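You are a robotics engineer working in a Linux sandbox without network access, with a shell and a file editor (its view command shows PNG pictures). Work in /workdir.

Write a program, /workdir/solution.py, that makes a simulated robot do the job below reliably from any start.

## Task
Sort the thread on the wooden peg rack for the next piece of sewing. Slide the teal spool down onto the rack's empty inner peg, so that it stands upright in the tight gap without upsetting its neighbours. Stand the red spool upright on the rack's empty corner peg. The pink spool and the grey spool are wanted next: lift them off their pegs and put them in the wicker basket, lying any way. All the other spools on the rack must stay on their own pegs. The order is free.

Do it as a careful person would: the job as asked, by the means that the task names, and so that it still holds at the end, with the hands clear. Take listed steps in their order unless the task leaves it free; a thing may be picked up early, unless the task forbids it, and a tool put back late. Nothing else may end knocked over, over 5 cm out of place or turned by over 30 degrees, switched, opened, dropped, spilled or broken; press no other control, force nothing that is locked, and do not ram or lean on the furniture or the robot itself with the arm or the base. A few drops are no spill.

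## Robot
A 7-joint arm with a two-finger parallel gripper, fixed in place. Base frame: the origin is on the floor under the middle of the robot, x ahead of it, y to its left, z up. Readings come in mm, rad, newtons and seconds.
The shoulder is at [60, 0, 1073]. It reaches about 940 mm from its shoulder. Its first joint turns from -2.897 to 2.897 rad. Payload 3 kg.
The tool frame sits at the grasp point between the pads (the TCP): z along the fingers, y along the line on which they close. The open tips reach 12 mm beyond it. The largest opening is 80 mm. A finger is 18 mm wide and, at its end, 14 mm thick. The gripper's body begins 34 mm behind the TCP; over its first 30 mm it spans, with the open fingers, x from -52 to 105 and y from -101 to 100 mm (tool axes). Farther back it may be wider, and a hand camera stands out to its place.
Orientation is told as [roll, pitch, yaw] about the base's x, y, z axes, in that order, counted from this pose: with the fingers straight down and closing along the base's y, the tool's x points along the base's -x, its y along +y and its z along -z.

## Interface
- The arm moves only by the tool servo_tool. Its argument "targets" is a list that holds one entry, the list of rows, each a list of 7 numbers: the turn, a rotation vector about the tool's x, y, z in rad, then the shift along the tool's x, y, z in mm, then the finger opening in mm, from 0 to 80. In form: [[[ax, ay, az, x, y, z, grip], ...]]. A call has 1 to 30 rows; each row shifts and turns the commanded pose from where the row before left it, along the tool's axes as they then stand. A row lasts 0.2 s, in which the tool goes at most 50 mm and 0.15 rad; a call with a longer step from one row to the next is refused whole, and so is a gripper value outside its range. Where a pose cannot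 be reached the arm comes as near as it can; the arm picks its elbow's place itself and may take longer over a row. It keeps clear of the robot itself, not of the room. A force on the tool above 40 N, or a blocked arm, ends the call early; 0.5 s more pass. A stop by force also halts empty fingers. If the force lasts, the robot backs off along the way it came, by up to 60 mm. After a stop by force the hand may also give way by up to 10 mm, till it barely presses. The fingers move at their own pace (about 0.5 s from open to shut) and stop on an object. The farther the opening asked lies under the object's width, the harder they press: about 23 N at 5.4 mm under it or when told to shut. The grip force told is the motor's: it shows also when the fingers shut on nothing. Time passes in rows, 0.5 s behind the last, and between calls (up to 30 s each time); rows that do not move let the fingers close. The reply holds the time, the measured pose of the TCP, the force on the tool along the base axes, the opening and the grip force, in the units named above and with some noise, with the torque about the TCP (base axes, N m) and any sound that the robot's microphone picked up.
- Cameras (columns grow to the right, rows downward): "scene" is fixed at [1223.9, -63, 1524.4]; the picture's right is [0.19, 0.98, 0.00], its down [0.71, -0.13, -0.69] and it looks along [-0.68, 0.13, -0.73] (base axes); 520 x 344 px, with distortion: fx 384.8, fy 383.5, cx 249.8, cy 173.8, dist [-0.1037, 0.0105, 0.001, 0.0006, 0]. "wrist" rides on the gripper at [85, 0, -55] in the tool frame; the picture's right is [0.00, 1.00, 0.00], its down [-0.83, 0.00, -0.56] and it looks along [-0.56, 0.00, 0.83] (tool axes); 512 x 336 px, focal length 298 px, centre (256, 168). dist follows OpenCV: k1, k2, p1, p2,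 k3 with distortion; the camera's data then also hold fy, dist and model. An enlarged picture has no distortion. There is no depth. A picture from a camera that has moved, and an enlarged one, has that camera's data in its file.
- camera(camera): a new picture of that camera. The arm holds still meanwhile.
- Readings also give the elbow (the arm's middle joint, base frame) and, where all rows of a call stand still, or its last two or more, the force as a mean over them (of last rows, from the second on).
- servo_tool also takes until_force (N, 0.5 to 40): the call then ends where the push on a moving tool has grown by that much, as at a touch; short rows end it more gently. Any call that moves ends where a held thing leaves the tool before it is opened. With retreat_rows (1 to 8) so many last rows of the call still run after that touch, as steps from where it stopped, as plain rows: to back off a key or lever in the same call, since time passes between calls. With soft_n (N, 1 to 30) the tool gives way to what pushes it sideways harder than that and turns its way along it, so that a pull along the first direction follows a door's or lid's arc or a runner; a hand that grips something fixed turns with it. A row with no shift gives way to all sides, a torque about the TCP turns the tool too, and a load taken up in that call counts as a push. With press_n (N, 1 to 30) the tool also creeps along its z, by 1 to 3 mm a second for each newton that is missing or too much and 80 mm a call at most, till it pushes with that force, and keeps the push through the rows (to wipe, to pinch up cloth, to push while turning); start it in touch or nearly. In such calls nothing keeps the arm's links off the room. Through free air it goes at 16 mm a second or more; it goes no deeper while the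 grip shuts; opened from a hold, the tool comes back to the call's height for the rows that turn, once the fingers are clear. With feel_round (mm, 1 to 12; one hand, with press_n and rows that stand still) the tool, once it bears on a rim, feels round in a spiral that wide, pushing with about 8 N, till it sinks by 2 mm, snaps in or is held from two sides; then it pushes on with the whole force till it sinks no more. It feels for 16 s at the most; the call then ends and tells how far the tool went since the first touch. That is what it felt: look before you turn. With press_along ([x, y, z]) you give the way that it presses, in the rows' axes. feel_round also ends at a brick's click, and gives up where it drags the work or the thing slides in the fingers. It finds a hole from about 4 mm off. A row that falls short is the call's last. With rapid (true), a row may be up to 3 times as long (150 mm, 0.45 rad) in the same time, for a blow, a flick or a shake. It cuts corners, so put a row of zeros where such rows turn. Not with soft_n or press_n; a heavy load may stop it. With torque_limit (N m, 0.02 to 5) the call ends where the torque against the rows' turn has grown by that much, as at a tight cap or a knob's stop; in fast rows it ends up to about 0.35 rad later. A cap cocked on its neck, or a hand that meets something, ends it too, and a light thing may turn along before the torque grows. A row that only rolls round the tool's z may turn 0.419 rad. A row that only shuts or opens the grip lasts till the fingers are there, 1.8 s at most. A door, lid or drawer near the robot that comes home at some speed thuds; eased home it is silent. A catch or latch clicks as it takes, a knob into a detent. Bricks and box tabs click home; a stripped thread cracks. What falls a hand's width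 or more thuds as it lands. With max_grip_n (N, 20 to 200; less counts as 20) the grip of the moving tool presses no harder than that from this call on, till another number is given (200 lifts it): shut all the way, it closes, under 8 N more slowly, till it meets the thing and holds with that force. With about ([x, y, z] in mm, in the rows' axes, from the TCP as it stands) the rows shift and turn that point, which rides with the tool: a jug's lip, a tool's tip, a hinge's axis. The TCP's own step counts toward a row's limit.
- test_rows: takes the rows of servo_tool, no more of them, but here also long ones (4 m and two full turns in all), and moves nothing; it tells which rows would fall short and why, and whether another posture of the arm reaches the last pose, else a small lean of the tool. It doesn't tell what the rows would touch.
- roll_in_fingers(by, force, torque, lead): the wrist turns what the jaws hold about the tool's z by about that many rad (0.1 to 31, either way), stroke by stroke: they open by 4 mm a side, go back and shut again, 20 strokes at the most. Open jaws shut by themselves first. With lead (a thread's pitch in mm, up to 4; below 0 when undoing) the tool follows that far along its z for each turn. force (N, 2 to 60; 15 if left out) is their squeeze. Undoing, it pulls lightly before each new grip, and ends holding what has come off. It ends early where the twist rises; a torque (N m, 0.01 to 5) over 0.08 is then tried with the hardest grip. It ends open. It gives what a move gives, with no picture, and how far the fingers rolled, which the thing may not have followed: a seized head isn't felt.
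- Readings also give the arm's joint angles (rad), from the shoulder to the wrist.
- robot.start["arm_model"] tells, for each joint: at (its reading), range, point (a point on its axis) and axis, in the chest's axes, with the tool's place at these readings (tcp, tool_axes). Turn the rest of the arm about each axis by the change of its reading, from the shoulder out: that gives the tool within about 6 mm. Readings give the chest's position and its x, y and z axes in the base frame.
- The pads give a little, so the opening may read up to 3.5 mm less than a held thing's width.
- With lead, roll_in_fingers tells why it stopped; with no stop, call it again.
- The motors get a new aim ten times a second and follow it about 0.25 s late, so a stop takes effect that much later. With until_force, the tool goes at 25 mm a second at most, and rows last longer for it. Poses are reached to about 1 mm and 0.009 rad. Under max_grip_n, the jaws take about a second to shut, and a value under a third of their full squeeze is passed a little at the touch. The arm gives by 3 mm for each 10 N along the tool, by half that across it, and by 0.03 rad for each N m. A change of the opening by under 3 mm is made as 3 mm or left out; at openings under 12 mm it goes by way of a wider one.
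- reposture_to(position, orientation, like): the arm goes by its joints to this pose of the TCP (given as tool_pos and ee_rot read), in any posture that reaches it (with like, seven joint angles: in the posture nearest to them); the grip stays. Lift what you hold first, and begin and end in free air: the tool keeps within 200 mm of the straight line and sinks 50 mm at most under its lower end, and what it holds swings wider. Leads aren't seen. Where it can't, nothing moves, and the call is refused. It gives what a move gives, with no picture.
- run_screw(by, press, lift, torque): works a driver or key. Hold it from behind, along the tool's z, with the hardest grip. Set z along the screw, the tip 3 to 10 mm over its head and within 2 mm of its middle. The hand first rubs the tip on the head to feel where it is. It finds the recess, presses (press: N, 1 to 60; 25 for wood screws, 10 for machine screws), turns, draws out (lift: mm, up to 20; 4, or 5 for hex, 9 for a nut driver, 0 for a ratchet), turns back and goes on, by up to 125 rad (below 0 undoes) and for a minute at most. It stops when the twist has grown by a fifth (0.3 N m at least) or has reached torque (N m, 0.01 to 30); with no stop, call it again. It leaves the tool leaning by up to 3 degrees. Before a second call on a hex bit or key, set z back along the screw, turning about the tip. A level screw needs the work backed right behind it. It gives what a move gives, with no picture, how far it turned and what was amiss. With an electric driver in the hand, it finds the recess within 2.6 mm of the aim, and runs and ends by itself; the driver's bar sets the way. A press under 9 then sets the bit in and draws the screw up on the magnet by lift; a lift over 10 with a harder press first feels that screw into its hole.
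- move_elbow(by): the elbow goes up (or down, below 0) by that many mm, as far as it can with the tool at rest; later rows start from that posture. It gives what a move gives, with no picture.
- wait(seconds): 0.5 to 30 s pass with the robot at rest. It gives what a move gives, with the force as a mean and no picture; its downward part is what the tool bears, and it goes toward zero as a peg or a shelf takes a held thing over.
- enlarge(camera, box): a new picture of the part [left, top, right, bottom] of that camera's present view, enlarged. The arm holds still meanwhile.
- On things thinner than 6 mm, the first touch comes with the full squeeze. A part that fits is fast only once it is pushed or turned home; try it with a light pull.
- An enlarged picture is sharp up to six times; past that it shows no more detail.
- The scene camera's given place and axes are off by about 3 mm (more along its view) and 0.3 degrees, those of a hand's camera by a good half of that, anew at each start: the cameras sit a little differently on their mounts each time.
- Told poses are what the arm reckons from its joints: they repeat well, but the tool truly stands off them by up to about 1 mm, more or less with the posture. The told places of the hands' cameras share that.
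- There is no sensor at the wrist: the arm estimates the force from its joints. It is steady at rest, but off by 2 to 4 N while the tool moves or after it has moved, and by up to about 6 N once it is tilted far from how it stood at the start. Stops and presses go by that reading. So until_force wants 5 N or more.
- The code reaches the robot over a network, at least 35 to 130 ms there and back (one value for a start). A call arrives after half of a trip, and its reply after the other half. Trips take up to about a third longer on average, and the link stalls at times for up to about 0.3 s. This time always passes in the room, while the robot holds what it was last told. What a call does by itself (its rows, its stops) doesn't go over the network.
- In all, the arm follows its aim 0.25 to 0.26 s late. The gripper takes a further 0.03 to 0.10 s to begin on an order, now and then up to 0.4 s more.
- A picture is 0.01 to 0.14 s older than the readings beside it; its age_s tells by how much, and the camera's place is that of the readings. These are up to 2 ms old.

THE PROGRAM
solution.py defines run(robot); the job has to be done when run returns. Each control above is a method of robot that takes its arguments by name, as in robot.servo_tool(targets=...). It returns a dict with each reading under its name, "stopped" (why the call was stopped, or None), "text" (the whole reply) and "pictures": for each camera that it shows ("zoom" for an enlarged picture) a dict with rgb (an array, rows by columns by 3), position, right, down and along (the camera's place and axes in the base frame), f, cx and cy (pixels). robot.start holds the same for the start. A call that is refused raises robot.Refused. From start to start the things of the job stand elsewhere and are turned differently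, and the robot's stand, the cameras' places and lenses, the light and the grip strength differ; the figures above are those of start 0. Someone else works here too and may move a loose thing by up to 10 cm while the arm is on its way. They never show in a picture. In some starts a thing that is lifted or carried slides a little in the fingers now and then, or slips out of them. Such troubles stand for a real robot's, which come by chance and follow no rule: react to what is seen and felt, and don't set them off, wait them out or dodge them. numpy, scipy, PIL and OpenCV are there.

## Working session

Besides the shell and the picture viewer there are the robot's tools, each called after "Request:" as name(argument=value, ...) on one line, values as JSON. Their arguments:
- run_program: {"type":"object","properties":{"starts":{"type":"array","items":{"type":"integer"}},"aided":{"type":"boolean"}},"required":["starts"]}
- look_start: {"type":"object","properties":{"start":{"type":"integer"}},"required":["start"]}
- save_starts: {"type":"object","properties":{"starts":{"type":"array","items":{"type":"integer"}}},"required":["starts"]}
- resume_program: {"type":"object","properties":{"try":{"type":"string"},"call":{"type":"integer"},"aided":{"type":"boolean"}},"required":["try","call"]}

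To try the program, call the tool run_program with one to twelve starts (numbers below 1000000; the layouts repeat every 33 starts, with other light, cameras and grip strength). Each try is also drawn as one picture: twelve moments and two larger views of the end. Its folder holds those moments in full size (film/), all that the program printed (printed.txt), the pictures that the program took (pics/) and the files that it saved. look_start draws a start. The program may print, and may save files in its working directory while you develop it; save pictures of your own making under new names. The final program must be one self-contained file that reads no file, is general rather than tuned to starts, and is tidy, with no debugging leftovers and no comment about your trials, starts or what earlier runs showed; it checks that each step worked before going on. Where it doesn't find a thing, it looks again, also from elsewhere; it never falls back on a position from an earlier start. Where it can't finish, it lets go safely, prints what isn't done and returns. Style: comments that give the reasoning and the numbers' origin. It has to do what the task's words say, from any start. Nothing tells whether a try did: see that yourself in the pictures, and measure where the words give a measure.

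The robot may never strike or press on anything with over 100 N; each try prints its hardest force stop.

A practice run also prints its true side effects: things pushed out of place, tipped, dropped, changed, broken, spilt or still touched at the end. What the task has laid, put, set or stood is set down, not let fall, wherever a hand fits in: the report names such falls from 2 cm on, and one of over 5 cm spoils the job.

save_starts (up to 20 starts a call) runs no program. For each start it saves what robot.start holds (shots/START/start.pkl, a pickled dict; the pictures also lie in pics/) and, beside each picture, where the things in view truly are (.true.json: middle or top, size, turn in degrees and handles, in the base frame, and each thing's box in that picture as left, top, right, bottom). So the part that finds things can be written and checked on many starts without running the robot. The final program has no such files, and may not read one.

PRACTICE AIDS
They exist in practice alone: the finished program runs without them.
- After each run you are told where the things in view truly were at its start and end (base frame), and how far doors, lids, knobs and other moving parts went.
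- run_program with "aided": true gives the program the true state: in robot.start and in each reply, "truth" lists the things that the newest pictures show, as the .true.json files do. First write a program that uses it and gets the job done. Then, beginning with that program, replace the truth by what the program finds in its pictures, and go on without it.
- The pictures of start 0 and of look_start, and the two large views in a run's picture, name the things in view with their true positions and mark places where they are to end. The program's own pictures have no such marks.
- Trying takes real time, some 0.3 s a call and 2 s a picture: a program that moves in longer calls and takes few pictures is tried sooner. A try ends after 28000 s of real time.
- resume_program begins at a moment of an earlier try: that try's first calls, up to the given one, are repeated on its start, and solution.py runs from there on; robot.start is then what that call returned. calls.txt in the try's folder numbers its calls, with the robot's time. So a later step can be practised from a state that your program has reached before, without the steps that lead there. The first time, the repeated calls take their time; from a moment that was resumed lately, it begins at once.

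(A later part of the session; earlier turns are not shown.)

```bash
cd /workdir; cat src/f_plan.py src/g_eyes.py
```

```text
# ------------------------------------------------------------------------------------------------
# Planning. A held spool is told in the tool's frame.
# ------------------------------------------------------------------------------------------------
GRIP_DEPTH = 5.0        # the TCP under a spool's top: deeper, and the camera would lose that end
TIGHT_GAP = 8.0         # opened by so much, a finger is 4 mm from the spool and from the rack's other row
LEAST_ROOM = 1.0        # about the error in the places of the hand and the things
HEADROOM = 20.0         # under a carried spool: the 17 mm that the pads overlap it, and a margin
HEADINGS = np.radians(np.arange(0, 360, 10))
BACKWARD = np.array([0.0, 0.0, -1.0])       # from the fingertips to the hand, in the tool's frame


def in_hand(spool, position, axes):
    return Spool(np.einsum("...i,...ij", spool.centre - position, axes), spool.axis @ axes)


def held_width(held):
    return np.ptp(spool_points(held)[:, 1])


def upright_lean(held):
    return np.arctan2(held.axis[..., 0], -held.axis[..., 2])


def pose_grid(places, headings, leans):
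    return make_pose(np.reshape(places, (-1, 1, 1, 3)), np.c_[headings], leans).reshape(-1, 5)


def ranked(options, rating, most=10):
    order = np.argsort(-rating)[:most]
    return options[order[np.isfinite(rating[order])]]


def rate(world, name, poses, opening, now):
    """Rates poses by the room round the arm, up to 20 mm, and by its ease. Unfit ones get -inf."""
    points, reach = arm_points(poses, opening), ease(poses)
    # A peg is thin enough to pass between those points, so it is checked the other way round too.
    pegs = at_height(world.peg(list(world.free_pegs(name))), PEG_TOP)
    room = np.minimum(world.clearance(points, name), outside_hand(poses, pegs))
    off_clutter = beyond(world.clutter(name)(points), points[..., 2] - CLUTTER_TOP).min(-1)
    rating = (np.minimum(room, 20) - 5 * np.maximum(3 - room, 0) + 0.4 * np.clip(off_clutter, -20, 20)
              + 0.2 * np.minimum(reach, 20) - np.maximum(12 - reach, 0)
              - 0.5 * np.abs(wrist_roll(poses) - wrist_roll(now)))
    return np.where((room > LEAST_ROOM) & (reach > 0), rating, -np.inf)


def viewpoint(target, height, heading, lean=0.0):
    """The pose that has the target in the wrist picture's middle, with the camera so high above it."""
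    axes = tool_axes(make_pose(target, heading, lean))
    sight = axes @ CAMERA_SIGHT
    return make_pose(target + sight * height / sight[..., 2:] - axes @ CAMERA, heading, lean)


def sight_line(target, camera):
    """Points from just off a spool at the target toward the camera, up to above the basket's rim."""
    return target + unit(camera - target) * np.c_[np.arange(35, 140, 8)]


def in_sight(world, name, spool, camera):
    """Whether nothing, the named spool aside, stands between the camera and a spool's upper part."""
    top = spool.centre + pointing(spool, UP).axis * abs(spool.axis[2]) * SPOOL_H / 2
    return world.clearance(sight_line(top, camera), name) > 10


def plan_views(world, target, height, heading, lean):
    """Viewpoints that are free and in reach; first those that see the target, near the wanted one."""
    turn, rise, tip = np.array(list(itertools.product(HEADINGS, (0, 40, 100), (0, 0.25)))).T
    poses = viewpoint(target, (height + rise)[:, None], heading + turn, lean + tip)
    blocked = world.clearance(sight_line(target, carried(poses, CAMERA[None])), None) < 6
    free = (world.clearance(arm_points(poses, 80), None) > 25) & world.in_front(poses)
    rating = -np.abs(wrap(turn)) - rise / 150 - tip - 2 * blocked
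    return ranked(poses, np.where(free & (ease(poses) > 0), rating, -np.inf))


def top_grasps(world, spool):
    """Poses and merits for taking a standing spool from above."""
    top = spool.centre + UP * (SPOOL_H / 2 - GRIP_DEPTH)
    poses = pose_grid(top, world.rack[2] + HEADINGS, np.radians(np.arange(-18, 19, 6)))
    return poses, -60 * np.abs(poses[:, 4])


def side_grasps(name, spool):
    """Poses and merits for taking a spool across its axis, near either end or in the middle.

    The best ones lean, so that leaning the other way turns the spool by a right angle.
    """
    # In a tight place the fingers may close askew, as they turn the spool square to themselves.
    headings = azimuth(spool.axis) + np.radians(grid((0, 180), range(-40, 41, 20)).sum(1))
    poses = pose_grid(spool.centre + np.c_[[-16, 0, 16]] * spool.axis,
                      HEADINGS[::3] if is_on_end(spool) else headings, np.radians(np.arange(-45, 61, 7.5)))
    # The pads stop short of the axis, so that their tips clear what the spool lies on.
    back = unit(np.cross(spool.axis, np.cross(spool.axis, tool_axes(poses)[..., 2])))
    poses = np.vstack([poses + np.pad(short * back, ((0, 0), (0, 2))) for short in (6, 8, 11)])
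    held = in_hand(spool, poses[:, :3], tool_axes(poses))
    if name in FOR_BASKET:      # either end will do as its top
        held = pointing(held, BACKWARD)
    lean, height = upright_lean(held), SPOOL_H / 2
    if spool.axis[2] < -0.7:        # upside down, it has to be laid down first
        lean, height = lean - np.copysign(np.pi / 2, lean), SPOOL_R
    # At that lean the spool has to reach the table before the camera or the housing does.
    heights = (HAND_BODY - held.centre[:, None]) @ tool_axes(make_pose(UP, 0, lean))[:, 2, :, None]
    turns = heights.min((1, 2)) + height > 4
    extreme = np.maximum(np.abs(poses[:, 4]), turns * np.abs(lean))
    short = norm(np.cross(held.centre, held.axis))
    return poses, 40 * turns - 10 * extreme - short - 60 * np.abs(held.axis[:, 1])


def end_grasps(spool):
    """Poses and merits for taking a lying spool by its ends or, askew, by their rims.

    These hold with the mere fingertips, so they reach a spool that has rolled against something.
    """
    skews = np.radians(grid((90, 270), range(-40, 41, 10)).sum(1))
    poses = pose_grid(spool.centre, azimuth(spool.axis) + skews, np.radians(np.arange(-45, 61, 15)))
    offsets = np.array([(x, 0, -short) for x in range(-12, 13, 6) for short in (7, 13, 19)])
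    poses = make_pose(carried(poses, offsets), poses[:, 3:4], poses[:, 4:]).reshape(-1, 5)
    # The pads, less 3 mm at their edges, have to cover the places where it is widest between them.
    x, y, z = np.moveaxis((spool_points(spool, 36) - poses[:, None, :3]) @ tool_axes(poses), -1, 0)
    covered = (np.abs(x) < 6) & (z < TIP - 3)
    widest = np.all([np.where(covered, side * y, 0).max(1) > (side * y).max(1) - 1 for side in (-1, 1)], 0)
    poses, askew = poses[widest], np.ptp(y[widest], axis=1) - SPOOL_H
    return poses, -0.7 * norm(poses[:, :3] - spool.centre) - 10 * np.abs(poses[:, 4]) - askew - 10


def plan_grasps(world, name, failed, now):
    """Pairs of a pose and an opening for taking a spool, the best first, unlike those that failed."""
    spool = world.spools[name]
    if is_upright(spool):
        kinds = [(top_grasps(world, spool), 2 * SPOOL_R)]
    else:
        kinds = [(side_grasps(name, spool), 2 * SPOOL_R)]
        if abs(spool.axis[2]) < 0.2:
            kinds.append((end_grasps(spool), SPOOL_H))
    options, ratings = [], []
    for (poses, merit), width in kinds:
        for pose in failed:
            unlike = norm(wrap(poses[:, 3:] - pose[3:])) / 0.4 + norm(poses[:, :3] - pose[:3]) / 40
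            merit = merit - 60 * np.exp(-unlike ** 2)
        merit = merit + 6 * in_sight(world, name, spool, carried(raised(poses, 60), CAMERA[None]))
        for gap, bonus in ((26, 6), (14, 3), (TIGHT_GAP, 0), (4, -8)):
            fingers = carried(poses, np.vstack([finger_points(width + gap, side) for side in (-1, 1)]))
            fits = outside_spool(fingers, spool).min(1) > LEAST_ROOM
            ratings.append(rate(world, name, poses[fits], width + gap, now) + merit[fits] + bonus)
            options.append(np.c_[poses[fits], np.full(fits.sum(), width + gap)])
    return [(row[:5], row[5]) for row in ranked(np.vstack(options), np.concatenate(ratings), 30)]


def settings(world, name, held, spots, headings, leans, now):
    """Poses at which a held spool rests on these spots; the spool at each, and their ratings."""
    poses = pose_grid(at_height(spots, 0), headings, leans)
    centres, axes = tool_axes(poses) @ held.centre, tool_axes(poses) @ held.axis
    poses[:, :2] -= centres[:, :2]
    poses[:, 2] = world.support(spots[0]) - carried(poses, spool_points(held))[..., 2].min(1)
    rating = rate(world, name, poses, held_width(held) + TIGHT_GAP, now)
    return poses, Spool(poses[:, :3] + centres, axes), rating


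def plan_on_peg(peg, world, name, held, now):
    poses, _, rating = settings(world, name, held, [world.peg(peg)], world.rack[2] + HEADINGS,
                                upright_lean(held), now)
    # With the camera over the rack, the neighbours that show where the peg is are in view.
    return ranked(poses, rating - 0.03 * norm(carried(poses, CAMERA[None])[:, 0, :2] - world.rack[:2]))


def plan_in_basket(world, name, held, now):
    """Poses for standing a spool in the basket, well away from the spools that are in it.

    The hand only fits in lengthwise, and not deep enough to lay a spool down.
    """
    spots = to_base(world.basket, grid(range(-50, 51, 10), range(-56, 57, 8)))
    headings = world.basket[2] + np.radians([-100, -90, -80, 80, 90, 100])
    poses, spool, rating = settings(world, name, held, spots, headings, upright_lean(held), now)
    space = np.min([norm(spool.centre - other.centre) for other in world.others(name)], axis=0)
    return ranked(poses, np.where(space > 2 * SPOOL_R + 8, rating + 0.6 * np.minimum(space, 90), -np.inf))


def plan_on_table(world, name, held, now):
    """Poses for putting a spool down on a bare stretch of table close by, upright if possible."""
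    clutter = world.clutter(name)

    def merit(spots):
        far = np.maximum(norm(spots - SHOULDER[:2]) - 680, 0)      # where the next grasp would be hard
        return -30 * world.exposure(spots, name, clutter) - 0.04 * norm(spots - now[:2]) - 0.2 * far

    spots = world.cells[::5, ::5][world.bare[::5, ::5]]
    spots = spots[world.in_front(spots)]
    gaps = np.min([gap for gap, _ in world.prisms(spots, name)], axis=0)
    spots = ranked(spots, np.where(np.minimum(gaps, clutter(spots)) > 36, merit(spots), -np.inf), 30)
    if len(spots) == 0:
        return []
    leans = np.r_[wrap(upright_lean(held) + np.arange(4) * np.pi / 2), 0]
    rise = np.abs(tool_axes(make_pose(UP, 0, leans)) @ held.axis)[:, 2]
    leans = leans[((rise < 0.1) | (rise > 0.99)) & (np.abs(leans) < np.radians(70))]    # level or on end
    poses, spool, rating = settings(world, name, held, spots, HEADINGS[::2], leans, now)
    # A spool that is laid down needs room for the leaning hand that is to stand it up afterwards.
    lying = np.isfinite(rating) & (np.abs(spool.axis[:, 2]) < 0.5)
    tops, azimuths = (spool.centre + 16 * spool.axis + 7 * UP)[lying], azimuth(spool.axis[lying])
    later = [rate(world, name, make_pose(tops, azimuths + turn, lean), 2 * SPOOL_R + TIGHT_GAP, now)
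             for turn, lean in np.radians([(0, -30), (180, 53)])]
    rating[lying] += np.max(later, axis=0, initial=-40)
    # Laying it down just the way it lay would be no step forward.
    rating[lying] -= 25 * (spool.axis[lying] @ tool_axes(now) @ held.axis > 0.97)
    return ranked(poses, rating + merit(spool.centre[:, :2]) + 80 * spool.axis[:, 2], 30)


def plan_carry(world, name, held, start, goal):
    """Poses that take a held spool round other things where that is short, and else over them."""
    clutter = world.clutter(name)
    straight = np.linspace(start, between(start, goal, 50)[-1], 4)

    def lines(bends, count):
        corners = straight + np.pad(bends.reshape(-1, 2, 2), ((0, 0), (1, 1), (0, 3)))
        legs = np.linspace(corners[:, :-1], corners[:, 1:], count, endpoint=False, axis=2)
        return np.concatenate([legs.reshape(len(corners), -1, 5), corners[:, -1:]], 1)

    def score(bends):
        poses = lines(bends, 10)
        cost = 1 + 6 * world.exposure(poses, name, clutter) + np.maximum(-ease(poses), 0)
        return -np.sum((cost[:, 1:] + cost[:, :-1]) * norm(np.diff(poses[..., :2], axis=1)), 1)

    bends, _ = maximise(score, np.zeros(4), np.full(4, 60.0), draws=150)
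    corners = lines(bends[None], 1)[0]
    poses = np.vstack([start] + [between(a, b, 8) for a, b in zip(corners, corners[1:])])
    points = np.hstack([arm_points(poses, held_width(held)), carried(poses, spool_points(held))])
    below = np.where(clutter(points) < 0, CLUTTER_TOP, TABLE_Z)
    for gap, top in world.prisms(points, name):
        below = np.where(gap < 12, np.maximum(below, top), below)
    needed = poses[:, 2] + (below + HEADROOM - points[..., 2]).max(1)
    # Slopes of 8 mm a step lead up to each height that is needed, and down from it.
    steps = np.arange(len(poses))
    poses[:, 2] = (needed - 8 * np.maximum(np.abs(steps[:, None] - steps) - 1, 0)).max(1)
    poses[-1, 2] = max(poses[-1, 2], goal[2])
    return np.vstack([between(a, b, 15) for a, b in zip([start, *poses], poses)])
# ------------------------------------------------------------------------------------------------
# Looking about
# ------------------------------------------------------------------------------------------------
HAND_BOX = [156, 150, 356, 336]     # the part of the wrist picture that shows a held spool
# Looks at the rack as (spot, height, heading) in its frame: from the front, and from both its ends.
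RACK_LOOKS = ((0, -20), 250, -np.pi / 2), ((-55, 0), 170, np.pi), ((55, 0), 170, 0.0)
# Where to look for a spool, in the rack's frame: in front of the rack, on it, beside and behind it.
SEARCH_SPOTS = np.array([(-130, -130), (130, -130), (0, 0), (260, 0), (-260, 0), (-130, 140),
                         (130, 140), (-390, -190), (-450, 100), (300, -200), (-600, -130)], float)
# Outline scores: a spool in the clear has 0.5 to 0.7, a half hidden one about 0.35.
HINT, SURE = 0.27, 0.36
PRINTED = 0.12      # the label's print is about 0.3 darker than the end, a plain end's grain 0.04


class Eyes:
    """Moves the wrist camera about and keeps the world up to date with what it sees."""

    def __init__(self, robot, arm, world):
        self.robot, self.arm, self.world = robot, arm, world
        self.correction = np.zeros(6)
        self.white = None       # a spool's end, as the wrist camera sees it

    def look(self, box=None):
        arm = self.arm
        if box is None:
            picture = self.robot.camera(camera="wrist")["pictures"]["wrist"]
        else:
            picture = self.robot.enlarge(camera="wrist", box=box)["pictures"]["zoom"]
        view = View(picture, self.correction)
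        view.hidden = view.covered(arm.position + finger_points(arm.width, side) @ arm.axes.T
                                   for side in (-1, 1))
        if self.world.table_colour is not None and box is None:
            self.world.note_bare(view)
        return view

    def zoom(self, view, point):
        """An enlarged picture of the part of the present view around a point."""
        half = np.minimum(45 / view.pixel_size(point) * np.array([1, 0.66]), view.size / 2)
        middle = np.clip(view.project(point), half, view.size - half)
        return self.look(np.r_[middle - half, middle + half].astype(int).tolist())

    def look_from(self, poses):
        """A picture from the first of these poses that the arm reaches. None if there is none."""
        for pose in poses:
            if self.arm.can_follow(self.arm.route(pose)):
                self.arm.travel(pose)
                return self.look()
        return None

    def look_at(self, target, height, heading, lean=0.0):
        """A picture from about this height and heading, also from down among other things."""
        return self.look_from(plan_views(self.world, target, height, heading, lean))

    def overlook(self, target, height, heading, lean=0.0):
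        """A picture from high over everything, taken a little nearer to the robot if it has to be."""
        inward = unit(at_height(SHOULDER - target, 0))
        poses = viewpoint(target + np.c_[[0, 40, 80]] * inward, height, heading, lean)
        return self.look_from(poses if self.world.rack is None else poses[self.world.in_front(poses)])

    def rough_frames(self, last, spot):
        """Where a large thing may be: its last frame, then wherever `spot` finds it in wide pictures.

        These are the scene picture, and wrist pictures from high up on an arc round the robot.
        """
        def views():
            yield View(self.robot.camera(camera="scene")["pictures"]["scene"])
            for bearing in np.radians([25, 50, 75, 100, 0, -25, -50]):
                yield self.overlook(at_height(SHOULDER + 650 * flat(bearing), TABLE_Z), 420, bearing + np.pi)

        frames = itertools.chain([last], (spot(view) for view in views() if view))
        return (frame for frame in frames if frame is not None)

    # ---- the rack

    def sight_rack(self, rack, spot, height, heading):
        """A picture of the rack, the spool ends in it, and their places."""
        view = self.overlook(at_height(to_base(rack, spot), RACK_TOP), height, rack[2] + heading)
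        ends = find_ends(view, RACK_TOP) if view else []
        return view, ends, np.reshape([view.on_plane(end.pixel, RACK_TOP) for end in ends], (-1, 2))

    def survey_rack(self, scene):
        """Finds the rack, calibrates the wrist camera on it, and tells its spools apart."""
        for attempt, rack in enumerate(self.rough_frames(spot_rack(scene), spot_rack)):
            sightings = []
            for spot, height, heading in RACK_LOOKS:
                # Each further attempt looks from somewhat to one side.
                view, ends, tops = self.sight_rack(rack, spot, height, heading + 0.3 * np.sin(2 * attempt))
                rack = rack if sightings else find_rack(tops, 3)
                # Till the camera is calibrated, two views may differ by 10 mm or more.
                pairs = [] if rack is None else match_pegs(rack, tops, 18)
                if len(pairs) >= 4:
                    pairs = match_pegs(align_rack(rack, tops, pairs), tops, 6)
                if len(pairs) < 4:
                    break
                sightings.append((view, {peg: ends[i] for i, peg in pairs}))
            if len(sightings) == len(RACK_LOOKS) and self.read_rack(rack, sightings):
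                return
        raise Setback("no rack with a pink and a grey spool and the two empty pegs is to be seen")

    def read_rack(self, rack, sightings):
        """Tells whether the rack is as the task describes it."""
        world, (front, front_ends) = self.world, sightings[0]
        self.correction, world.rack = calibrate(rack, sightings)
        self.white = np.median([end.white for end in front_ends.values()], axis=0)
        spools = {peg: standing(world.peg(peg), BOARD_Z) for _, ends in sightings for peg in ends}
        colours = {}
        for peg, spool in spools.items():
            samples = np.vstack([thread_samples(view, spool, spools.values()) for view, _ in sightings])
            if len(samples):
                colours[peg] = 100 * np.median(samples, axis=0) / self.white
        names = name_spools(colours)
        world.spools = {names.get(peg, peg): spool for peg, spool in spools.items()}
        empty = world.free_pegs(None)
        if len(names) != 2 or len(empty) != 2 or len(empty & CORNER_PEGS) != 1:
            return False
        strip = at_height(to_base(world.rack, grid(range(-150, 151, 10), (-70, -90, -110))), TABLE_Z)
        world.table_colour = np.nanmedian(front.sample(strip, front.log_colour(1.0)), axis=0)
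        for view, _ in sightings:
            world.note_bare(view)
        return True

    def follow_rack(self):
        """Finds the rack again, in case it has been moved."""
        taken = sorted(set(range(len(PEGS))) - self.world.free_pegs(None))
        for rough in self.rough_frames(self.world.rack, spot_rack):
            for _ in range(2):
                rack = find_rack(self.sight_rack(rough, *RACK_LOOKS[0])[2], 3, taken)
                if rack is None:
                    break
                if norm(rack[:2] - rough[:2]) < 30:     # so all of it was in the picture
                    return self.world.move_rack(rack)
                rough = rack
        raise Setback("the rack is not to be seen")

    # ---- the basket

    def sight_basket(self, last):
        """The basket's frame, and the picture from above in which it was measured."""
        yaw = self.world.rack[2]
        for basket in self.rough_frames(last, spot_basket):
            for _ in range(3):
                # From the robot's side and across the basket, so that it lies lengthwise in the
                # picture. The lean makes the camera look nearly straight down, on the rim's outline.
                heading = yaw - np.pi / 2 + wrap(2 * (basket[2] - yaw)) / 2
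                view = self.overlook(at_height(basket, BASKET_RIM), 320, heading, np.radians(22))
                rough = view and spot_basket(view)
                if rough is None:
                    break
                fitted = fit_basket(view, rough)
                if fitted is not None and norm(fitted[:2] - basket[:2]) < 50:
                    return fitted, view
                basket = rough
        raise Setback("the basket is not to be seen")

    def survey_basket(self, scene):
        """Finds the basket and the spools that stand in it."""
        world, top = self.world, BASKET_FLOOR + SPOOL_H
        world.basket, view = self.sight_basket(spot_basket(scene))
        for number, end in enumerate(find_ends(view, top)):
            spool = standing(view.on_plane(end.pixel, top), BASKET_FLOOR)
            # Gaps in the wicker are round and dark too, but the cane is not white.
            if world.outside_basket(spool.centre) < -25 and min(end.white / self.white) > 0.5:
                world.spools["basket", number] = spool

    def follow_basket(self):
        """Finds the basket again, in case it has been moved."""
        basket, _ = self.sight_basket(self.world.basket)
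        self.world.move_basket(basket)

    def check_basket(self, name):
        """Makes sure from above the basket, by the spools in it, that it is still in its place."""
        world, view = self.world, self.look()
        view.hidden |= view.covered([spool_points(world.spools[name])])
        due = [spool for key, spool in world.spools.items() if isinstance(key, tuple)
               and view.sees(spool.centre + UP * SPOOL_H / 2 + SPOOL_R * flat(HEADINGS)).all()
               and in_sight(world, name, spool, view.position)]
        if due and not any(self.standing_near(view, spool) for spool in due):
            raise Setback("the basket is not where it was")

    # ---- the spools that are to be sorted

    def standing_near(self, view, spool):
        """A spool on its end within 4 mm of this one, placed exactly by its bore. None if none shows."""
        top = spool.centre[2] + SPOOL_H / 2
        end = measure_end(view, spool.centre[:2], top)
        return end and Spool(at_height(view.on_plane(end.pixel, top), spool.centre[2]),
                             UP * np.sign(spool.axis[2]))

    def settled(self, view, guess):
        """A spool that stands on the table or in the basket where it was guessed to, or None."""
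        support = self.world.support(guess.centre)
        # A guess is better across the line of sight than along it.
        xy = view.on_plane(view.project(guess.centre + UP * SPOOL_H / 2), support + SPOOL_H)
        spool = Spool(standing(xy, support).centre, guess.axis)
        if abs(guess.axis[2]) > 0.95 and norm(spool.centre - guess.centre) < 10:
            return self.standing_near(view, spool)
        return None

    def seated(self, name, view, place):
        """The spool, if it sits on a peg near this place that no other spool has."""
        world = self.world
        for peg in world.free_pegs(name):
            if norm(world.peg(peg) - place[:2]) < 60:
                spool = self.standing_near(view, standing(world.peg(peg), BOARD_Z))
                if spool and world.peg_under(spool) == peg:
                    return spool
        return None

    def with_label(self, name, spool, views):
        """Turns a spool's axis to the labelled end, which each view may or may not show."""
        if name in FOR_BASKET:      # where it may lie any way
            return pointing(spool, UP)
        evidence = 0
        for view in views:
            fitted, quality = self.fit(name, [view], spool, (CLOSE, FINE))
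            for sign in (-1, 1):
                dark = print_on_end(view, fitted, sign) if quality > HINT else None
                evidence += 0 if dark is None else sign * np.clip(dark - PRINTED, -0.08, 0.16)
        return Spool(spool.centre, spool.axis * (-1 if evidence < 0 else 1))

    def fit(self, name, views, spool, stages, *penalty):
        return fit_spool(views, name, self.white, self.world.others(name), spool, stages, *penalty)

    def guesses(self, name, view, place, within):
        """The two likeliest poses of the spool near a place in a picture."""
        found = spot_spools(view, name, self.white, self.world.others(name), place, within)
        return [spool for quality, spool in found if quality > HINT][:2]

    def inspect(self, name, expected):
        """Looks closely for the spool near where it is expected. None if it is not there."""
        view = self.look_at(expected.centre, 150, self.arm.pose[3])
        if view is None:
            return None
        spool = self.seated(name, view, expected.centre)
        if spool:
            return spool
        spool = self.settled(view, expected)
        guesses = [] if spool else self.guesses(name, view, expected.centre, 130)
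        spool = spool or (guesses and self.settled(view, guesses[0]))
        if spool:
            return self.with_label(name, spool, [self.zoom(view, spool.centre)])
        # Any other pose takes more views: low ones onto both its ends, which also show the label.
        for guess in guesses:
            views, zooms = [view], []
            for turn in (0, np.pi):
                heading = azimuth(guess.axis) + turn
                more = self.look_at(guess.centre, 120, heading, np.radians(-12))
                if more:
                    views.append(more)
                    zooms.append(self.zoom(more, guess.centre))
            spool, quality = self.fit(name, views, guess, (WIDE, ROUGH, CLOSE))
            if quality > SURE and len(views) > 1:
                return self.with_label(name, spool, zooms)
        return None

    def locate(self, name):
        """Finds a spool: where it was last known to be, and else all round the rack and the basket."""
        world = self.world
        last = world.spools.pop(name, None)
        spots = np.vstack([to_base(world.rack, SEARCH_SPOTS), world.basket[:2]])
        if last:
            spots = np.vstack([last.centre[:2], spots[np.argsort(norm(spots - last.centre[:2]))]])

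        def guesses():
            if last:
                yield last
            # Looks from the side show what was hidden from the front, or seen only from above.
            for turn, spot in itertools.product(np.radians([-90, 180, 0]), at_height(spots, TABLE_Z)):
                view = self.look_at(spot, 280, world.rack[2] + turn)
                if view:
                    yield from self.guesses(name, view, spot, 260)

        for guess in guesses():
            spool = self.inspect(name, guess)
            if spool:
                world.spools[name] = spool
                return True
        return False

    def recheck(self, name):
        """Makes sure from where the hand is that the spool is in its place, unless it is hidden."""
        spool, view = self.world.spools[name], self.look()

        def strayed(centres, axes):
            return 0.01 * (((centres - spool.centre)[:, 2] / 2) ** 2 + (norm(axes - spool.axis) / 0.08) ** 2)

        seen = is_on_end(spool) and self.standing_near(view, spool)
        if not seen and not in_sight(self.world, name, spool, view.position):
            return
        if not seen:
            seen, quality = self.fit(name, [view], spool, (CLOSE, CLOSE), strayed)
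            if quality < HINT or norm(seen.centre - spool.centre) > 5:
                raise Setback(f"the {name} spool is not where it was")
        self.world.spools[name] = Spool(at_height(seen.centre, spool.centre[2]), spool.axis)

    def read_hand(self, name, held):
        """The held spool's pose in the tool's frame, from a close picture."""
        arm, view = self.arm, self.look(HAND_BOX)
        guess = Spool(arm.position + arm.axes @ held.centre, arm.axes @ held.axis)
        along = np.clip((arm.position + arm.axes[:, 2] * TIP / 3 - guess.centre) @ guess.axis, -20, 20)
        pinched = guess.centre + along * guess.axis

        def unlikely(centres, axes):
            # One picture tells depth poorly. But the pads keep the spool in their middle and square
            # to them, so it mostly can only slide down, or swing round the place where it is pinched.
            now = in_hand(Spool(centres, axes), arm.position, arm.axes)
            sideways = norm((centres + along * axes - pinched)[:, :2])
            return (0.005 * ((now.centre[:, 1] / 2) ** 2 + (now.axis[:, 1] / 0.02) ** 2)
                    + 0.01 * np.log1p((sideways / 1.5) ** 2)
                    + 0.005 * np.log1p((norm(axes - guess.axis) / 0.04) ** 2))

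        spool, quality = self.fit(name, [view], guess, (ROUGH, CLOSE, FINE), unlikely)
        return in_hand(spool, arm.position, arm.axes) if quality > HINT else held
```

```bash
cd /workdir; cat src/h_job.py
```

```text
# ------------------------------------------------------------------------------------------------
# The job
# ------------------------------------------------------------------------------------------------
ROUNDS = 12     # of finding and moving one spool; a single fall can take three of them
PASSES = 3      # over all four spools; the last one only looks, if all is well
BASKET_PUSH = 38.0      # makes room for the hand's housing, and is well within the 50 mm allowed


class Job:
    def __init__(self, robot):
        self.robot, self.arm, self.world = robot, Arm(robot), World()
        self.eyes = Eyes(robot, self.arm, self.world)
        self.pegs = {}      # for the teal and the red spool
        self.held = None    # in the tool's frame
        self.failed = []    # the poses of grasps that came to nothing
        self.done = set()   # the spools that were in their place when last looked for
        self.basket_pushed = False

    def survey(self):
        scene = View(self.robot.start["pictures"]["scene"])     # later on the arm hides more of it
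        self.eyes.survey_rack(scene)
        empty = self.world.free_pegs(None)
        self.pegs = {"teal": min(empty - CORNER_PEGS), "red": min(empty & CORNER_PEGS)}
        self.eyes.survey_basket(scene)
        self.eyes.locate("red")     # so that the hand keeps off it while it sees to the teal one

    def is_home(self, name):
        spool = self.world.spools[name]
        if name in FOR_BASKET:
            return self.world.in_basket(spool.centre) and spool.centre[2] < BASKET_RIM
        return self.world.peg_under(spool) == self.pegs[name]

    def pick(self, name):
        arm, world = self.arm, self.world
        planned_for = world.spools[name].centre
        for pose, opening in plan_grasps(world, name, self.failed, arm.pose):
            if arm.can_follow(np.vstack([arm.route(raised(pose, 90)), pose])):
                break
        else:
            raise Setback(f"the hand does not fit round the {name} spool")
        arm.opening = opening
        self.failed.append(pose)        # until it has worked
        # It is looked at again on the way down, the last time with the fingertips just over it,
        # or a little higher where the lean would bring the camera so low as to see it end on.
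        for height in (90, 24 - 40 * min(pose[4], 0)):
            arm.travel(raised(pose, height))
            self.eyes.recheck(name)
            pose[:3] += world.spools[name].centre - planned_for
            planned_for = world.spools[name].centre
        arm.shift((pose[:3] - arm.position) * (1, 1, 0), 5)
        arm.feel_down(pose[2])
        if arm.position[2] > pose[2] + 4:
            raise Setback(f"the hand met something on its way to the {name} spool")
        arm.jaws(0)
        if not arm.holding:
            raise Setback(f"the fingers did not close on the {name} spool")
        self.failed.pop()
        # The pads bring it to their middle and, if they have it by its sides, square to themselves.
        centre, axis = in_hand(world.spools[name], arm.position, arm.axes)
        held = Spool(centre * (1, 0, 1), unit(axis * (1, arm.width > 2 * SPOOL_R + 6, 1)))
        self.held = pointing(held, BACKWARD) if name in FOR_BASKET else held
        way_out = world.from_under_rim(world.spools[name])
        if way_out.any():
            arm.shift(way_out + 3 * UP, 5, until_force=TOUCH_N)
            self.track(name)

    def track(self, name):
        """Notes where the held spool is now, which is where to look for it if it is gone."""
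        arm = self.arm
        centre = arm.position + arm.axes @ self.held.centre
        if not arm.holding:
            self.held = None
            self.world.spools[name] = standing(centre, self.world.support(centre))
            raise Setback(f"the {name} spool slipped out of the fingers")
        self.world.spools[name] = Spool(centre, arm.axes @ self.held.axis)

    def lowest(self, name):
        self.track(name)
        return spool_points(self.world.spools[name])[:, 2].min()

    def carry(self, name, plan, hover):
        """Takes the held spool to `hover` mm above the best planned pose that the arm reaches."""
        arm = self.arm
        for goal in plan(self.world, name, self.held, arm.pose):
            path = plan_carry(self.world, name, self.held, arm.pose, raised(goal, hover))
            if arm.can_follow(np.vstack([path, goal])):
                break
        else:
            raise Setback(f"the hand does not fit where the {name} spool is to go")
        arrived = arm.follow(path)
        self.track(name)
        if not arrived:
            raise Setback("the arm did not get where it was sent")

    def let_go(self):
        self.arm.jaws(min(self.arm.width + TIGHT_GAP, 80))
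        self.held = None
        self.arm.shift(UP * 60, 10)

    def lower(self, name):
        """Lowers the held spool till the table or the basket bears it, and lets go of it."""
        spools = self.world.spools
        support = self.world.support(spools[name].centre)
        self.arm.feel_down(self.arm.position[2] - self.lowest(name) + support, 8)
        gap = self.lowest(name) - support       # as reckoned: it may have slid in the fingers
        if gap > 18:
            raise Setback(f"the {name} spool met something on its way down")
        self.let_go()
        spools[name] = Spool(spools[name].centre - UP * gap, spools[name].axis)

    def put_on_table(self, name):
        self.carry(name, plan_on_table, HEADROOM)
        self.lower(name)

    def put_in_basket(self, name):
        self.carry(name, plan_in_basket, BASKET_RIM + HEADROOM - BASKET_FLOOR)
        self.eyes.check_basket(name)
        self.lower(name)

    def put_on_peg(self, name):
        arm, world, peg = self.arm, self.world, self.pegs[name]
        for attempt in range(8):
            self.carry(name, functools.partial(plan_on_peg, peg), RACK_TOP + HEADROOM - BOARD_Z)
            self.held = self.eyes.read_hand(name, self.held)
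            # The bore's play allows for a tilt of 0.04; at more, the hand leans to make up for it.
            if abs(upright_lean(self.held) - arm.pose[4]) > 0.04 and attempt < 4:
                continue
            rack = refit_rack(self.eyes.look(), world.rack, world.staying_pegs())
            if rack is None:
                raise Setback("the rack is not where it was")
            world.move_rack(rack)
            # The bore has 0.8 mm of play round the peg. After a miss, the aim goes round in a ring.
            aim = at_height(world.peg(peg), PEG_TOP + 5) + 1.2 * min(attempt, 1) * flat(attempt * 2.4)
            for _ in range(4):
                foot = arm.position + arm.axes @ (self.held.centre - self.held.axis * SPOOL_H / 2)
                if norm((aim - foot)[:2]) < 0.6 and foot[2] < aim[2] + 2:
                    break
                arm.shift(aim - foot, 6)
            touched = arm.feel_down(arm.position[2] - self.lowest(name) + BOARD_Z, 6)
            if self.lowest(name) < (BOARD_Z + PEG_TOP) / 2 and touched:
                return self.let_go()
        raise Setback(f"the {name} spool did not go onto its peg")

    def put_down(self, name, upright):
        """Takes a spool to its place if it stood upright, and else one step nearer to that."""
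        if not upright:
            self.put_on_table(name)
        elif name in FOR_BASKET:
            self.put_in_basket(name)
        else:
            self.put_on_peg(name)

    def make_room(self, name):
        """Eases the basket away from a spool at its foot, just once. Tells whether it did."""
        arm, world = self.arm, self.world
        centre = world.spools[name].centre
        if self.basket_pushed or not -BASKET_WALL < world.outside_basket(centre) < 80:
            return False
        # The fingers' sides push on the middle of the rim's nearer end, so that it does not turn.
        away = -flat(world.basket[2]) * np.sign(to_frame(world.basket, centre)[0])
        start = at_height(world.basket, BASKET_RIM - 2) - away * (BASKET_HALF[0] + FINGER_HALF + 10)
        poses = pose_grid(start, azimuth(away) + np.array([0, np.pi]), 0.0)
        for pose in ranked(poses, rate(world, name, poses, 12, arm.pose)):
            if arm.can_follow(arm.route(pose)):
                self.basket_pushed, arm.opening = True, 12
                arm.travel(pose)
                arm.shift(away * (10 + BASKET_PUSH), 4, until_force=20)
                arm.shift(30 * UP - 15 * away, 8)
                return True
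        return False

    def clear_off(self, name):
        """Ends with an empty hand in free air. What is still held is set down on the table first."""
        arm = self.arm
        if self.held is not None:
            try:
                self.put_on_table(name)
            except (Setback, self.robot.Refused):
                if self.held is not None:       # then right here, on whatever is under it
                    arm.feel_down(TABLE_Z)
        if arm.opening == 0:
            self.let_go()
        arm.shift(UP * max(TRAVEL_Z - arm.position[2], 0), 20)

    def sort(self, name):
        """Brings one spool to its place. Tells whether there was anything to do about it."""
        self.done.discard(name)
        misses = 0      # rounds since the spool was last in the hand
        for attempt in range(ROUNDS):
            misses += 1
            if misses > 6:      # the other spools first; that may make room
                break
            try:
                if attempt > 0:
                    self.eyes.follow_basket()
                    self.eyes.follow_rack()
                if not self.eyes.locate(name):
                    print(f"the {name} spool is nowhere to be seen")
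                    break
                if self.is_home(name):
                    self.done.add(name)
                    return attempt > 0
                if misses > 2 and self.make_room(name):
                    continue
                upright = is_upright(self.world.spools[name])
                self.pick(name)
                misses = 0
                self.put_down(name, upright)
            except (Setback, self.robot.Refused) as setback:
                print(setback)
                self.clear_off(name)
        return True


def run(robot):
    job = Job(robot)
    try:
        job.survey()
        for _ in range(PASSES):
            if not any([job.sort(name) for name in FOR_PEGS + FOR_BASKET]):
                break
    except (Setback, robot.Refused) as setback:
        print(setback)
    job.clear_off(None)
    left = [name for name in FOR_PEGS + FOR_BASKET if name not in job.done]
    print(f"Not done: the spools {', '.join(left)}." if left else "All four spools are in their places.")
```

```bash
cd /workdir; cat dev/t26.py dev/t17.py dev/t18.py dev/ds.py dev/wrap.py dev/exp_slot.py dev/exp_drop.py dev/show.py; ls runs | tail -20
```

```text
exec(open('dev/t17.py').read().split("if __name__")[0])
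run=sys.argv[1]; name=sys.argv[2]; L=load(run)
i=[k for k,e in enumerate(L) if e['name']!=name and name in e['spools']][-1]
w=world_of(run,i); now=make_pose([500,300,900],3.0)
sp=w.spools[name]; print(sp, to_frame(w.rack,sp.centre), w.outside_basket(sp.centre), {k:s.centre for k,s in w.spools.items() if isinstance(k,str)})
for (poses,merit),width in ((side_grasps(name,sp),24),(end_grasps(sp),48)):
    for gap in (14,4):
        fingers = carried(poses, np.vstack([finger_points(width + gap, side) for side in (-1, 1)]))
        fits = outside_spool(fingers, sp).min(1) > LEAST_ROOM
        P=poses[fits]; room=w.clearance(arm_points(P,width+gap),name); pegs = at_height(w.peg(list(w.free_pegs(name))), PEG_TOP); oh=outside_hand(P,pegs); e=ease(P)
        s=np.minimum(room,oh); k=np.argsort(-np.where(e>0,s,-99))[:2]
        for j in k: print(width,gap,P[j,:3],np.degrees(P[j,3:]),'room',room[j].round(1),'peg',oh[j].round(1),'ease',e[j].round())
exec(open('dev/ds.py').read())
def world_of(run,i):
    e=load(run)[i]; w=World(); w.rack=e['rack']; w.basket=e['basket']; w.spools={k:Spool(*s) for k,s in e['spools'].items()}
    w.bare=cv2.imread(f'runs/{run}/bare.png',0)>0; return w
if __name__=='__main__':
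  for run in ('012_start3','012_start0'):
    w=world_of(run,14); now=make_pose([500,300,900],3.0)
    for lean in range(-30,50,10):
        L=np.radians(lean); R=tool_axes(make_pose([0,0,0],0.0,L))
        for short in (6,8):
            held=in_hand(Spool(np.array([0,0,-short*1.]),np.array([1.,0,0])),np.zeros(3),R)
            t=time.time(); p=plan_in_basket(w,'pink',held,now)
            print(run,lean,short,len(p),len(p) and (to_frame(w.basket,p[0]),np.degrees(p[0,4]),w.clearance(arm_points(p[:1],32),'pink')),'%.1fs'%(time.time()-t))
    held=Spool(np.array([0,0,9.]),np.array([0,1.,0])); p=plan_in_basket(w,'pink',held,now); print('ends',len(p),len(p) and (to_frame(w.basket,p[0]),np.degrees(p[0,4]),w.clearance(arm_points(p[:1],56),'pink')))
exec(open('dev/t17.py').read().split("if __name__")[0])
from multiprocessing import Pool
def job(a):
    run,i,sp=a; w=world_of(run,i); now=make_pose([500,300,900],3.0); w.spools.pop('teal',None)
    w.spools['red']=standing(w.peg(6),BOARD_Z); w.spools['teal']=standing(w.peg(3),BOARD_Z)
    w.spools['pink']=sp; t=time.time(); g=plan_grasps(w,'pink',[],now)
    return (g[0] if len(g) else None), time.time()-t
if __name__=='__main__':
  ims=[]
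  for run in sys.argv[1:]:
    rng=np.random.default_rng(0)
    w=world_of(run,14)
    im=np.full((600,600,3),255,np.uint8); P=lambda xy:tuple(((to_frame(w.rack,xy)+[260,180])*2).astype(int).tolist())
    for o in PEGS: cv2.circle(im,P(to_base(w.rack,o)),24,(150,150,150),1)
    cv2.polylines(im,[np.array([P(to_base(w.rack,BOARD_HALF*k)) for k in([1,1],[1,-1],[-1,-1],[-1,1])])],True,0)
    cv2.polylines(im,[np.array([P(to_base(w.basket,BASKET_HALF*k)) for k in([1,1],[1,-1],[-1,-1],[-1,1])])],True,0)
    S=[]
    while len(S)<24:
        xy=to_base(w.rack,[rng.uniform(-230,-60),rng.uniform(-130,70)]); a=rng.uniform(0,6.28)
        sp=Spool(at_height(xy,761.5),flat(np.array(a))); pts=spool_points(sp)
        gap=min(outside_box(to_frame(w.rack,pts),BOARD_HALF).min(),w.outside_basket(pts).min()+9)
        if 0<gap<(6 if rng.random()<0.7 else 30): S.append(sp)
    R=Pool(2).map(job,[(run,14,s) for s in S]); res=[]
    for sp,(g,t) in zip(S,R):
        kind='none' if g is None else 'ends' if g[1]>50.5 else 'side'; res.append(kind); xy=sp.centre[:2]
        cv2.line(im,P(xy-24*sp.axis[:2]),P(xy+24*sp.axis[:2]),dict(none=(0,0,255),ends=(255,0,0),side=(0,170,0))[kind],2)
        if g is not None: cv2.circle(im,P(g[0][:2]),4,(0,0,0),1); cv2.line(im,P(g[0][:2]),P(xy),(0,0,0),1)
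    print(run,{k:res.count(k) for k in set(res)},'%.1fs'%np.mean([r[1] for r in R])); ims.append(im)
  cv2.imwrite('dev/t.png',np.hstack(ims))
import pickle,sys,time,glob
exec(open('dev/core.py').read())
np.set_printoptions(precision=1,suppress=True,linewidth=200)
def things(t): return t['things'] if isinstance(t,dict) else (t or [])
def load(run): return pickle.load(open(f'runs/{run}/log.pkl','rb'))
def mkview(e):
    v=View(e['pic'],e['cor']); v.hidden=v.covered(e['p']+finger_points(e['grip'],s)@e['R'].T for s in(-1,1)); return v
def draw(im,v,sp,col):
    ac=np.linalg.svd(sp.axis[None])[2][1:]; a=np.linspace(0,2*np.pi,24); ring=np.c_[np.cos(a),np.sin(a)]@ac*FACE_R
    for k in(-1,1): cv2.polylines(im,[(v.project(sp.centre+k*24*sp.axis+ring)*16).astype(np.int32)],True,col,1,cv2.LINE_AA,4)
def montage(ims,cols,sc):
    ims=[cv2.resize(i,(int(512*sc),int(336*sc)),interpolation=cv2.INTER_AREA) for i in ims]
    while len(ims)%cols: ims.append(ims[0]*0)
    cv2.imwrite('dev/t.png',np.vstack([np.hstack(ims[i:i+cols]) for i in range(0,len(ims),cols)])[:,:,::-1])


# ======================= DEV ONLY =======================
import pickle as _pk, sys as _sys, traceback as _tb, time as _time
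np.set_printoptions(precision=1, suppress=True, linewidth=220)
_LOG, _NOTES, _JOB, _MOVES = [], [], [], []
def _f(x):
    if isinstance(x, Spool): return 'S(%s %s)' % (np.round(x.centre, 1), np.round(x.axis, 3).tolist())
    if isinstance(x, (float, np.floating)): return '%.2f' % x
    if isinstance(x, (tuple, list)): return '(' + ', '.join(map(_f, x[:4])) + ')'
    if isinstance(x, View): return 'V%s' % getattr(x, 'n', '?')
    if isinstance(x, np.ndarray): return str(np.round(x, 2).tolist()) if x.size < 8 else 'arr%s' % (x.shape,)
    if isinstance(x, (Job, Eyes, World, Arm)) or callable(x): return ''
    return str(x)[:60]
def _note(*a): _NOTES.append(' '.join(map(str, a)))
def _stack():
    f = _sys._getframe(2); out = []
    while f:
        if not f.f_code.co_name.startswith(('_', '<')) and f.f_code.co_name not in ('run',) and f.f_globals is globals(): out.append(f.f_code.co_name)
        f = f.f_back
    return '/'.join(out[::-1])
class _Rob:
    def __init__(s, r): s.r = r; s.start = r.start; s.Refused = r.Refused; s.n = 0; s.npic = 0
    def __getattr__(s, k):
        def _call(**kw):
            rep = getattr(s.r, k)(**kw); s.n += 1; st = _stack()
            if k in ('camera', 'enlarge'):
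                j = _JOB[0]; pic = list(rep['pictures'].values())[0]
                _LOG.append(dict(tag=st.split('/', 1)[-1], pic=pic, truth=rep.get('truth'), p=j.arm.position, R=j.arm.axes, grip=j.arm.width, cor=j.eyes.correction,
                    spools={n: tuple(t) for n, t in j.world.spools.items()}, rack=j.world.rack, basket=j.world.basket,
                    held=j.held and tuple(j.held), name=_CUR[0], white=j.eyes.white))
                _note('  #%d PIC %d %s' % (s.n, len(_LOG) - 1, st))
            elif k == 'test_rows':
                if 'short' in rep['text']: _note('  #%d test' % s.n, rep['text'][:150])
            else:
                _MOVES.append({q: v for q, v in rep.items() if q not in ('pictures', 'text', 'truth')})
                _note('  #%d mv' % s.n, st[-40:], rep['t'], rep['tool_pos'], 'F', rep['force'], 'g', rep['grip_width'], rep['grip_force'], (rep['stopped'] or '')[:70],
                      *[l[:110] for l in rep['text'].split('\n') if 'heard' in l or 'as far as' in l])
            return rep
        return _call
_CUR = [None]
def _trace(owner, k):
    fn = owner[k] if isinstance(owner, dict) else getattr(owner, k)
    def _w(*a, **kw):
        if k == 'sort': _CUR[0] = a[1]
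        if k == 'locate': _CUR[0] = a[1]
        t = _time.process_time()
        try: r = fn(*a, **kw)
        except Setback as e:
            _note(k, 'SETBACK', e); raise
        if k == 'print_on_end' and r is None or k == 'standing_near' and _sys._getframe(1).f_code.co_name in ('seated', 'recheck', 'settled'): return r
        _note(k, *[_f(x) for x in a if _f(x) and not isinstance(x, (list, View))][:2], '->', _f(r), '%.1fs' % (_time.process_time() - t) if _time.process_time() - t > 1.5 else '')
        return r
    if isinstance(owner, dict): owner[k] = _w
    else: setattr(owner, k, _w)
for _k in ('spot_spools', 'fit_basket', 'refit_rack', 'calibrate', 'print_on_end'): _trace(globals(), _k)
for _k in ('inspect', 'locate', 'recheck', 'read_hand', 'check_basket', 'standing_near'): _trace(Eyes, _k)
for _k in ('pick', 'lower', 'put_on_peg', 'sort', 'carry', 'make_room'): _trace(Job, _k)
_ns = name_spools
def name_spools(c):
    r = _ns(c); _note('colours', {k: np.round(v).astype(int).tolist() for k, v in sorted(c.items())}, r); return r
_fs = fit_spool
def fit_spool(*a, **k):
    r = _fs(*a, **k)
    if _sys._getframe(1).f_code.co_name != 'spot_spools': _note('    fit', _f(r))
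    return r
_ji = Job.__init__
def _init(s, r): _ji(s, r); _JOB[:] = [s]
Job.__init__ = _init
_run = run
def run(robot):
    try: _run(_Rob(robot))
    except Exception:
        _note(_tb.format_exc()); print(_tb.format_exc()[-700:])
    finally:
        _pk.dump(_LOG, open('log.pkl', 'wb')); _pk.dump(_MOVES, open('moves.pkl', 'wb')); open('notes.txt', 'w').write('\n'.join(_NOTES) + '\n')
        if _JOB: cv2.imwrite('bare.png', _JOB[0].world.bare.astype(np.uint8) * 255)

# practice only: the first carry of the red, pink and grey spool lets go of it over the slot by the basket
_dropped = {'teal'}; _RNG = []
def _carry(self, name, plan, hover):
    arm, w = self.arm, self.world
    if name in _dropped: return _carry0(self, name, plan, hover)
    if not _RNG: _RNG.append(np.random.default_rng(int(abs(w.rack[0]) * 1000)))
    r = _RNG[0]; _dropped.add(name)
    xy = to_base(w.rack, (r.uniform(-145, -105) if name != 'pink' else r.uniform(-140, -125), r.uniform(-70, 30)))
    arm.shift(UP * 90, 15); arm.travel(make_pose(at_height(xy, 885), arm.pose[3], r.uniform(-0.3, 0.3))); self.track(name)
    _note('DROP', name, _f(to_frame(w.rack, arm.position)), arm.position[2])
    arm.jaws(arm.width + 8); arm.jaws(0); self.track(name)
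    return _carry0(self, name, plan, hover)
_carry0 = Job.carry; Job.carry = _carry
def print(*a):
    if 'slipped' not in str(a[0]): _sys.stdout.write(' '.join(map(str, a)) + '\n')

# practice only: the first carry of each spool lets go of it somewhere on the way
_dropped = set(); _RNG = []
_pc = plan_carry
def _carry(self, name, plan, hover):
    arm = self.arm
    if name in _dropped: return _carry0(self, name, plan, hover)
    if not _RNG: _RNG.append(np.random.default_rng(int(abs(self.world.rack[0]) * 1000)))
    _dropped.add(name)
    goal = plan(self.world, name, self.held, arm.pose)[0]
    path = _pc(self.world, name, self.held, arm.pose, raised(goal, hover))
    n = int(_RNG[0].uniform(0.25, 1) * len(path)) + 1
    n = min(max(n, 2), len(path) - 2)
    arm.follow(path[:n - 1]); self.track(name)
    rows = arm.rows([(p[:3], tool_axes(p)) for p in path[n - 1:n + 3]])
    for r in rows[1:]: r[6] = arm.width + 5
    arm.read(self.robot.servo_tool(targets=[rows])); arm.aim = arm.position, arm.axes
    _note('DROP', name, n, len(path), _f(to_frame(self.world.rack, arm.position)), arm.position[2])
    arm.jaws(0); self.track(name)
    return _carry0(self, name, plan, hover)
_carry0 = Job.carry; Job.carry = _carry
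def print(*a):
    if 'slipped' not in str(a[0]): _sys.stdout.write(' '.join(map(str, a)) + '\n')
import pickle,sys,cv2,numpy as np,re
# usage: show.py cols scale regex run...
cols=int(sys.argv[1]); sc=float(sys.argv[2]); pat=sys.argv[3]
ims=[]
for run in sys.argv[4:]:
    for i,e in enumerate(pickle.load(open(f'runs/{run}/log.pkl','rb'))):
        if 'pic' in e and re.search(pat,'%d:%s'%(i,e['tag'])):
            im=e['pic']['rgb'][:,:,::-1]
            k=min(520/im.shape[1],344/im.shape[0]); im=cv2.resize(im,None,fx=k,fy=k,interpolation=cv2.INTER_AREA)
            o=np.zeros((346,522,3),np.uint8); o[:im.shape[0],:im.shape[1]]=im[:346,:522]
            o=cv2.resize(o,None,fx=sc,fy=sc,interpolation=cv2.INTER_AREA)
            cv2.putText(o,'%s %d %s'%(run[-3:],i,e['tag']),(3,14),0,0.45,(0,255,255),1); ims.append(o)
print(len(ims))
while len(ims)%cols: ims.append(ims[0]*0)
cv2.imwrite('dev/t.png',np.vstack([np.hstack(ims[i:i+cols]) for i in range(0,len(ims),cols)]))
023_start35
023_start36
023_start37
023_start38
024_start33
024_start35
024_start36
024_start38
024_start39
024_start40
025_start41
025_start42
025_start43
025_start44
025_start45
025_start46
026_start43
026_start44
026_start48
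026_start49
```

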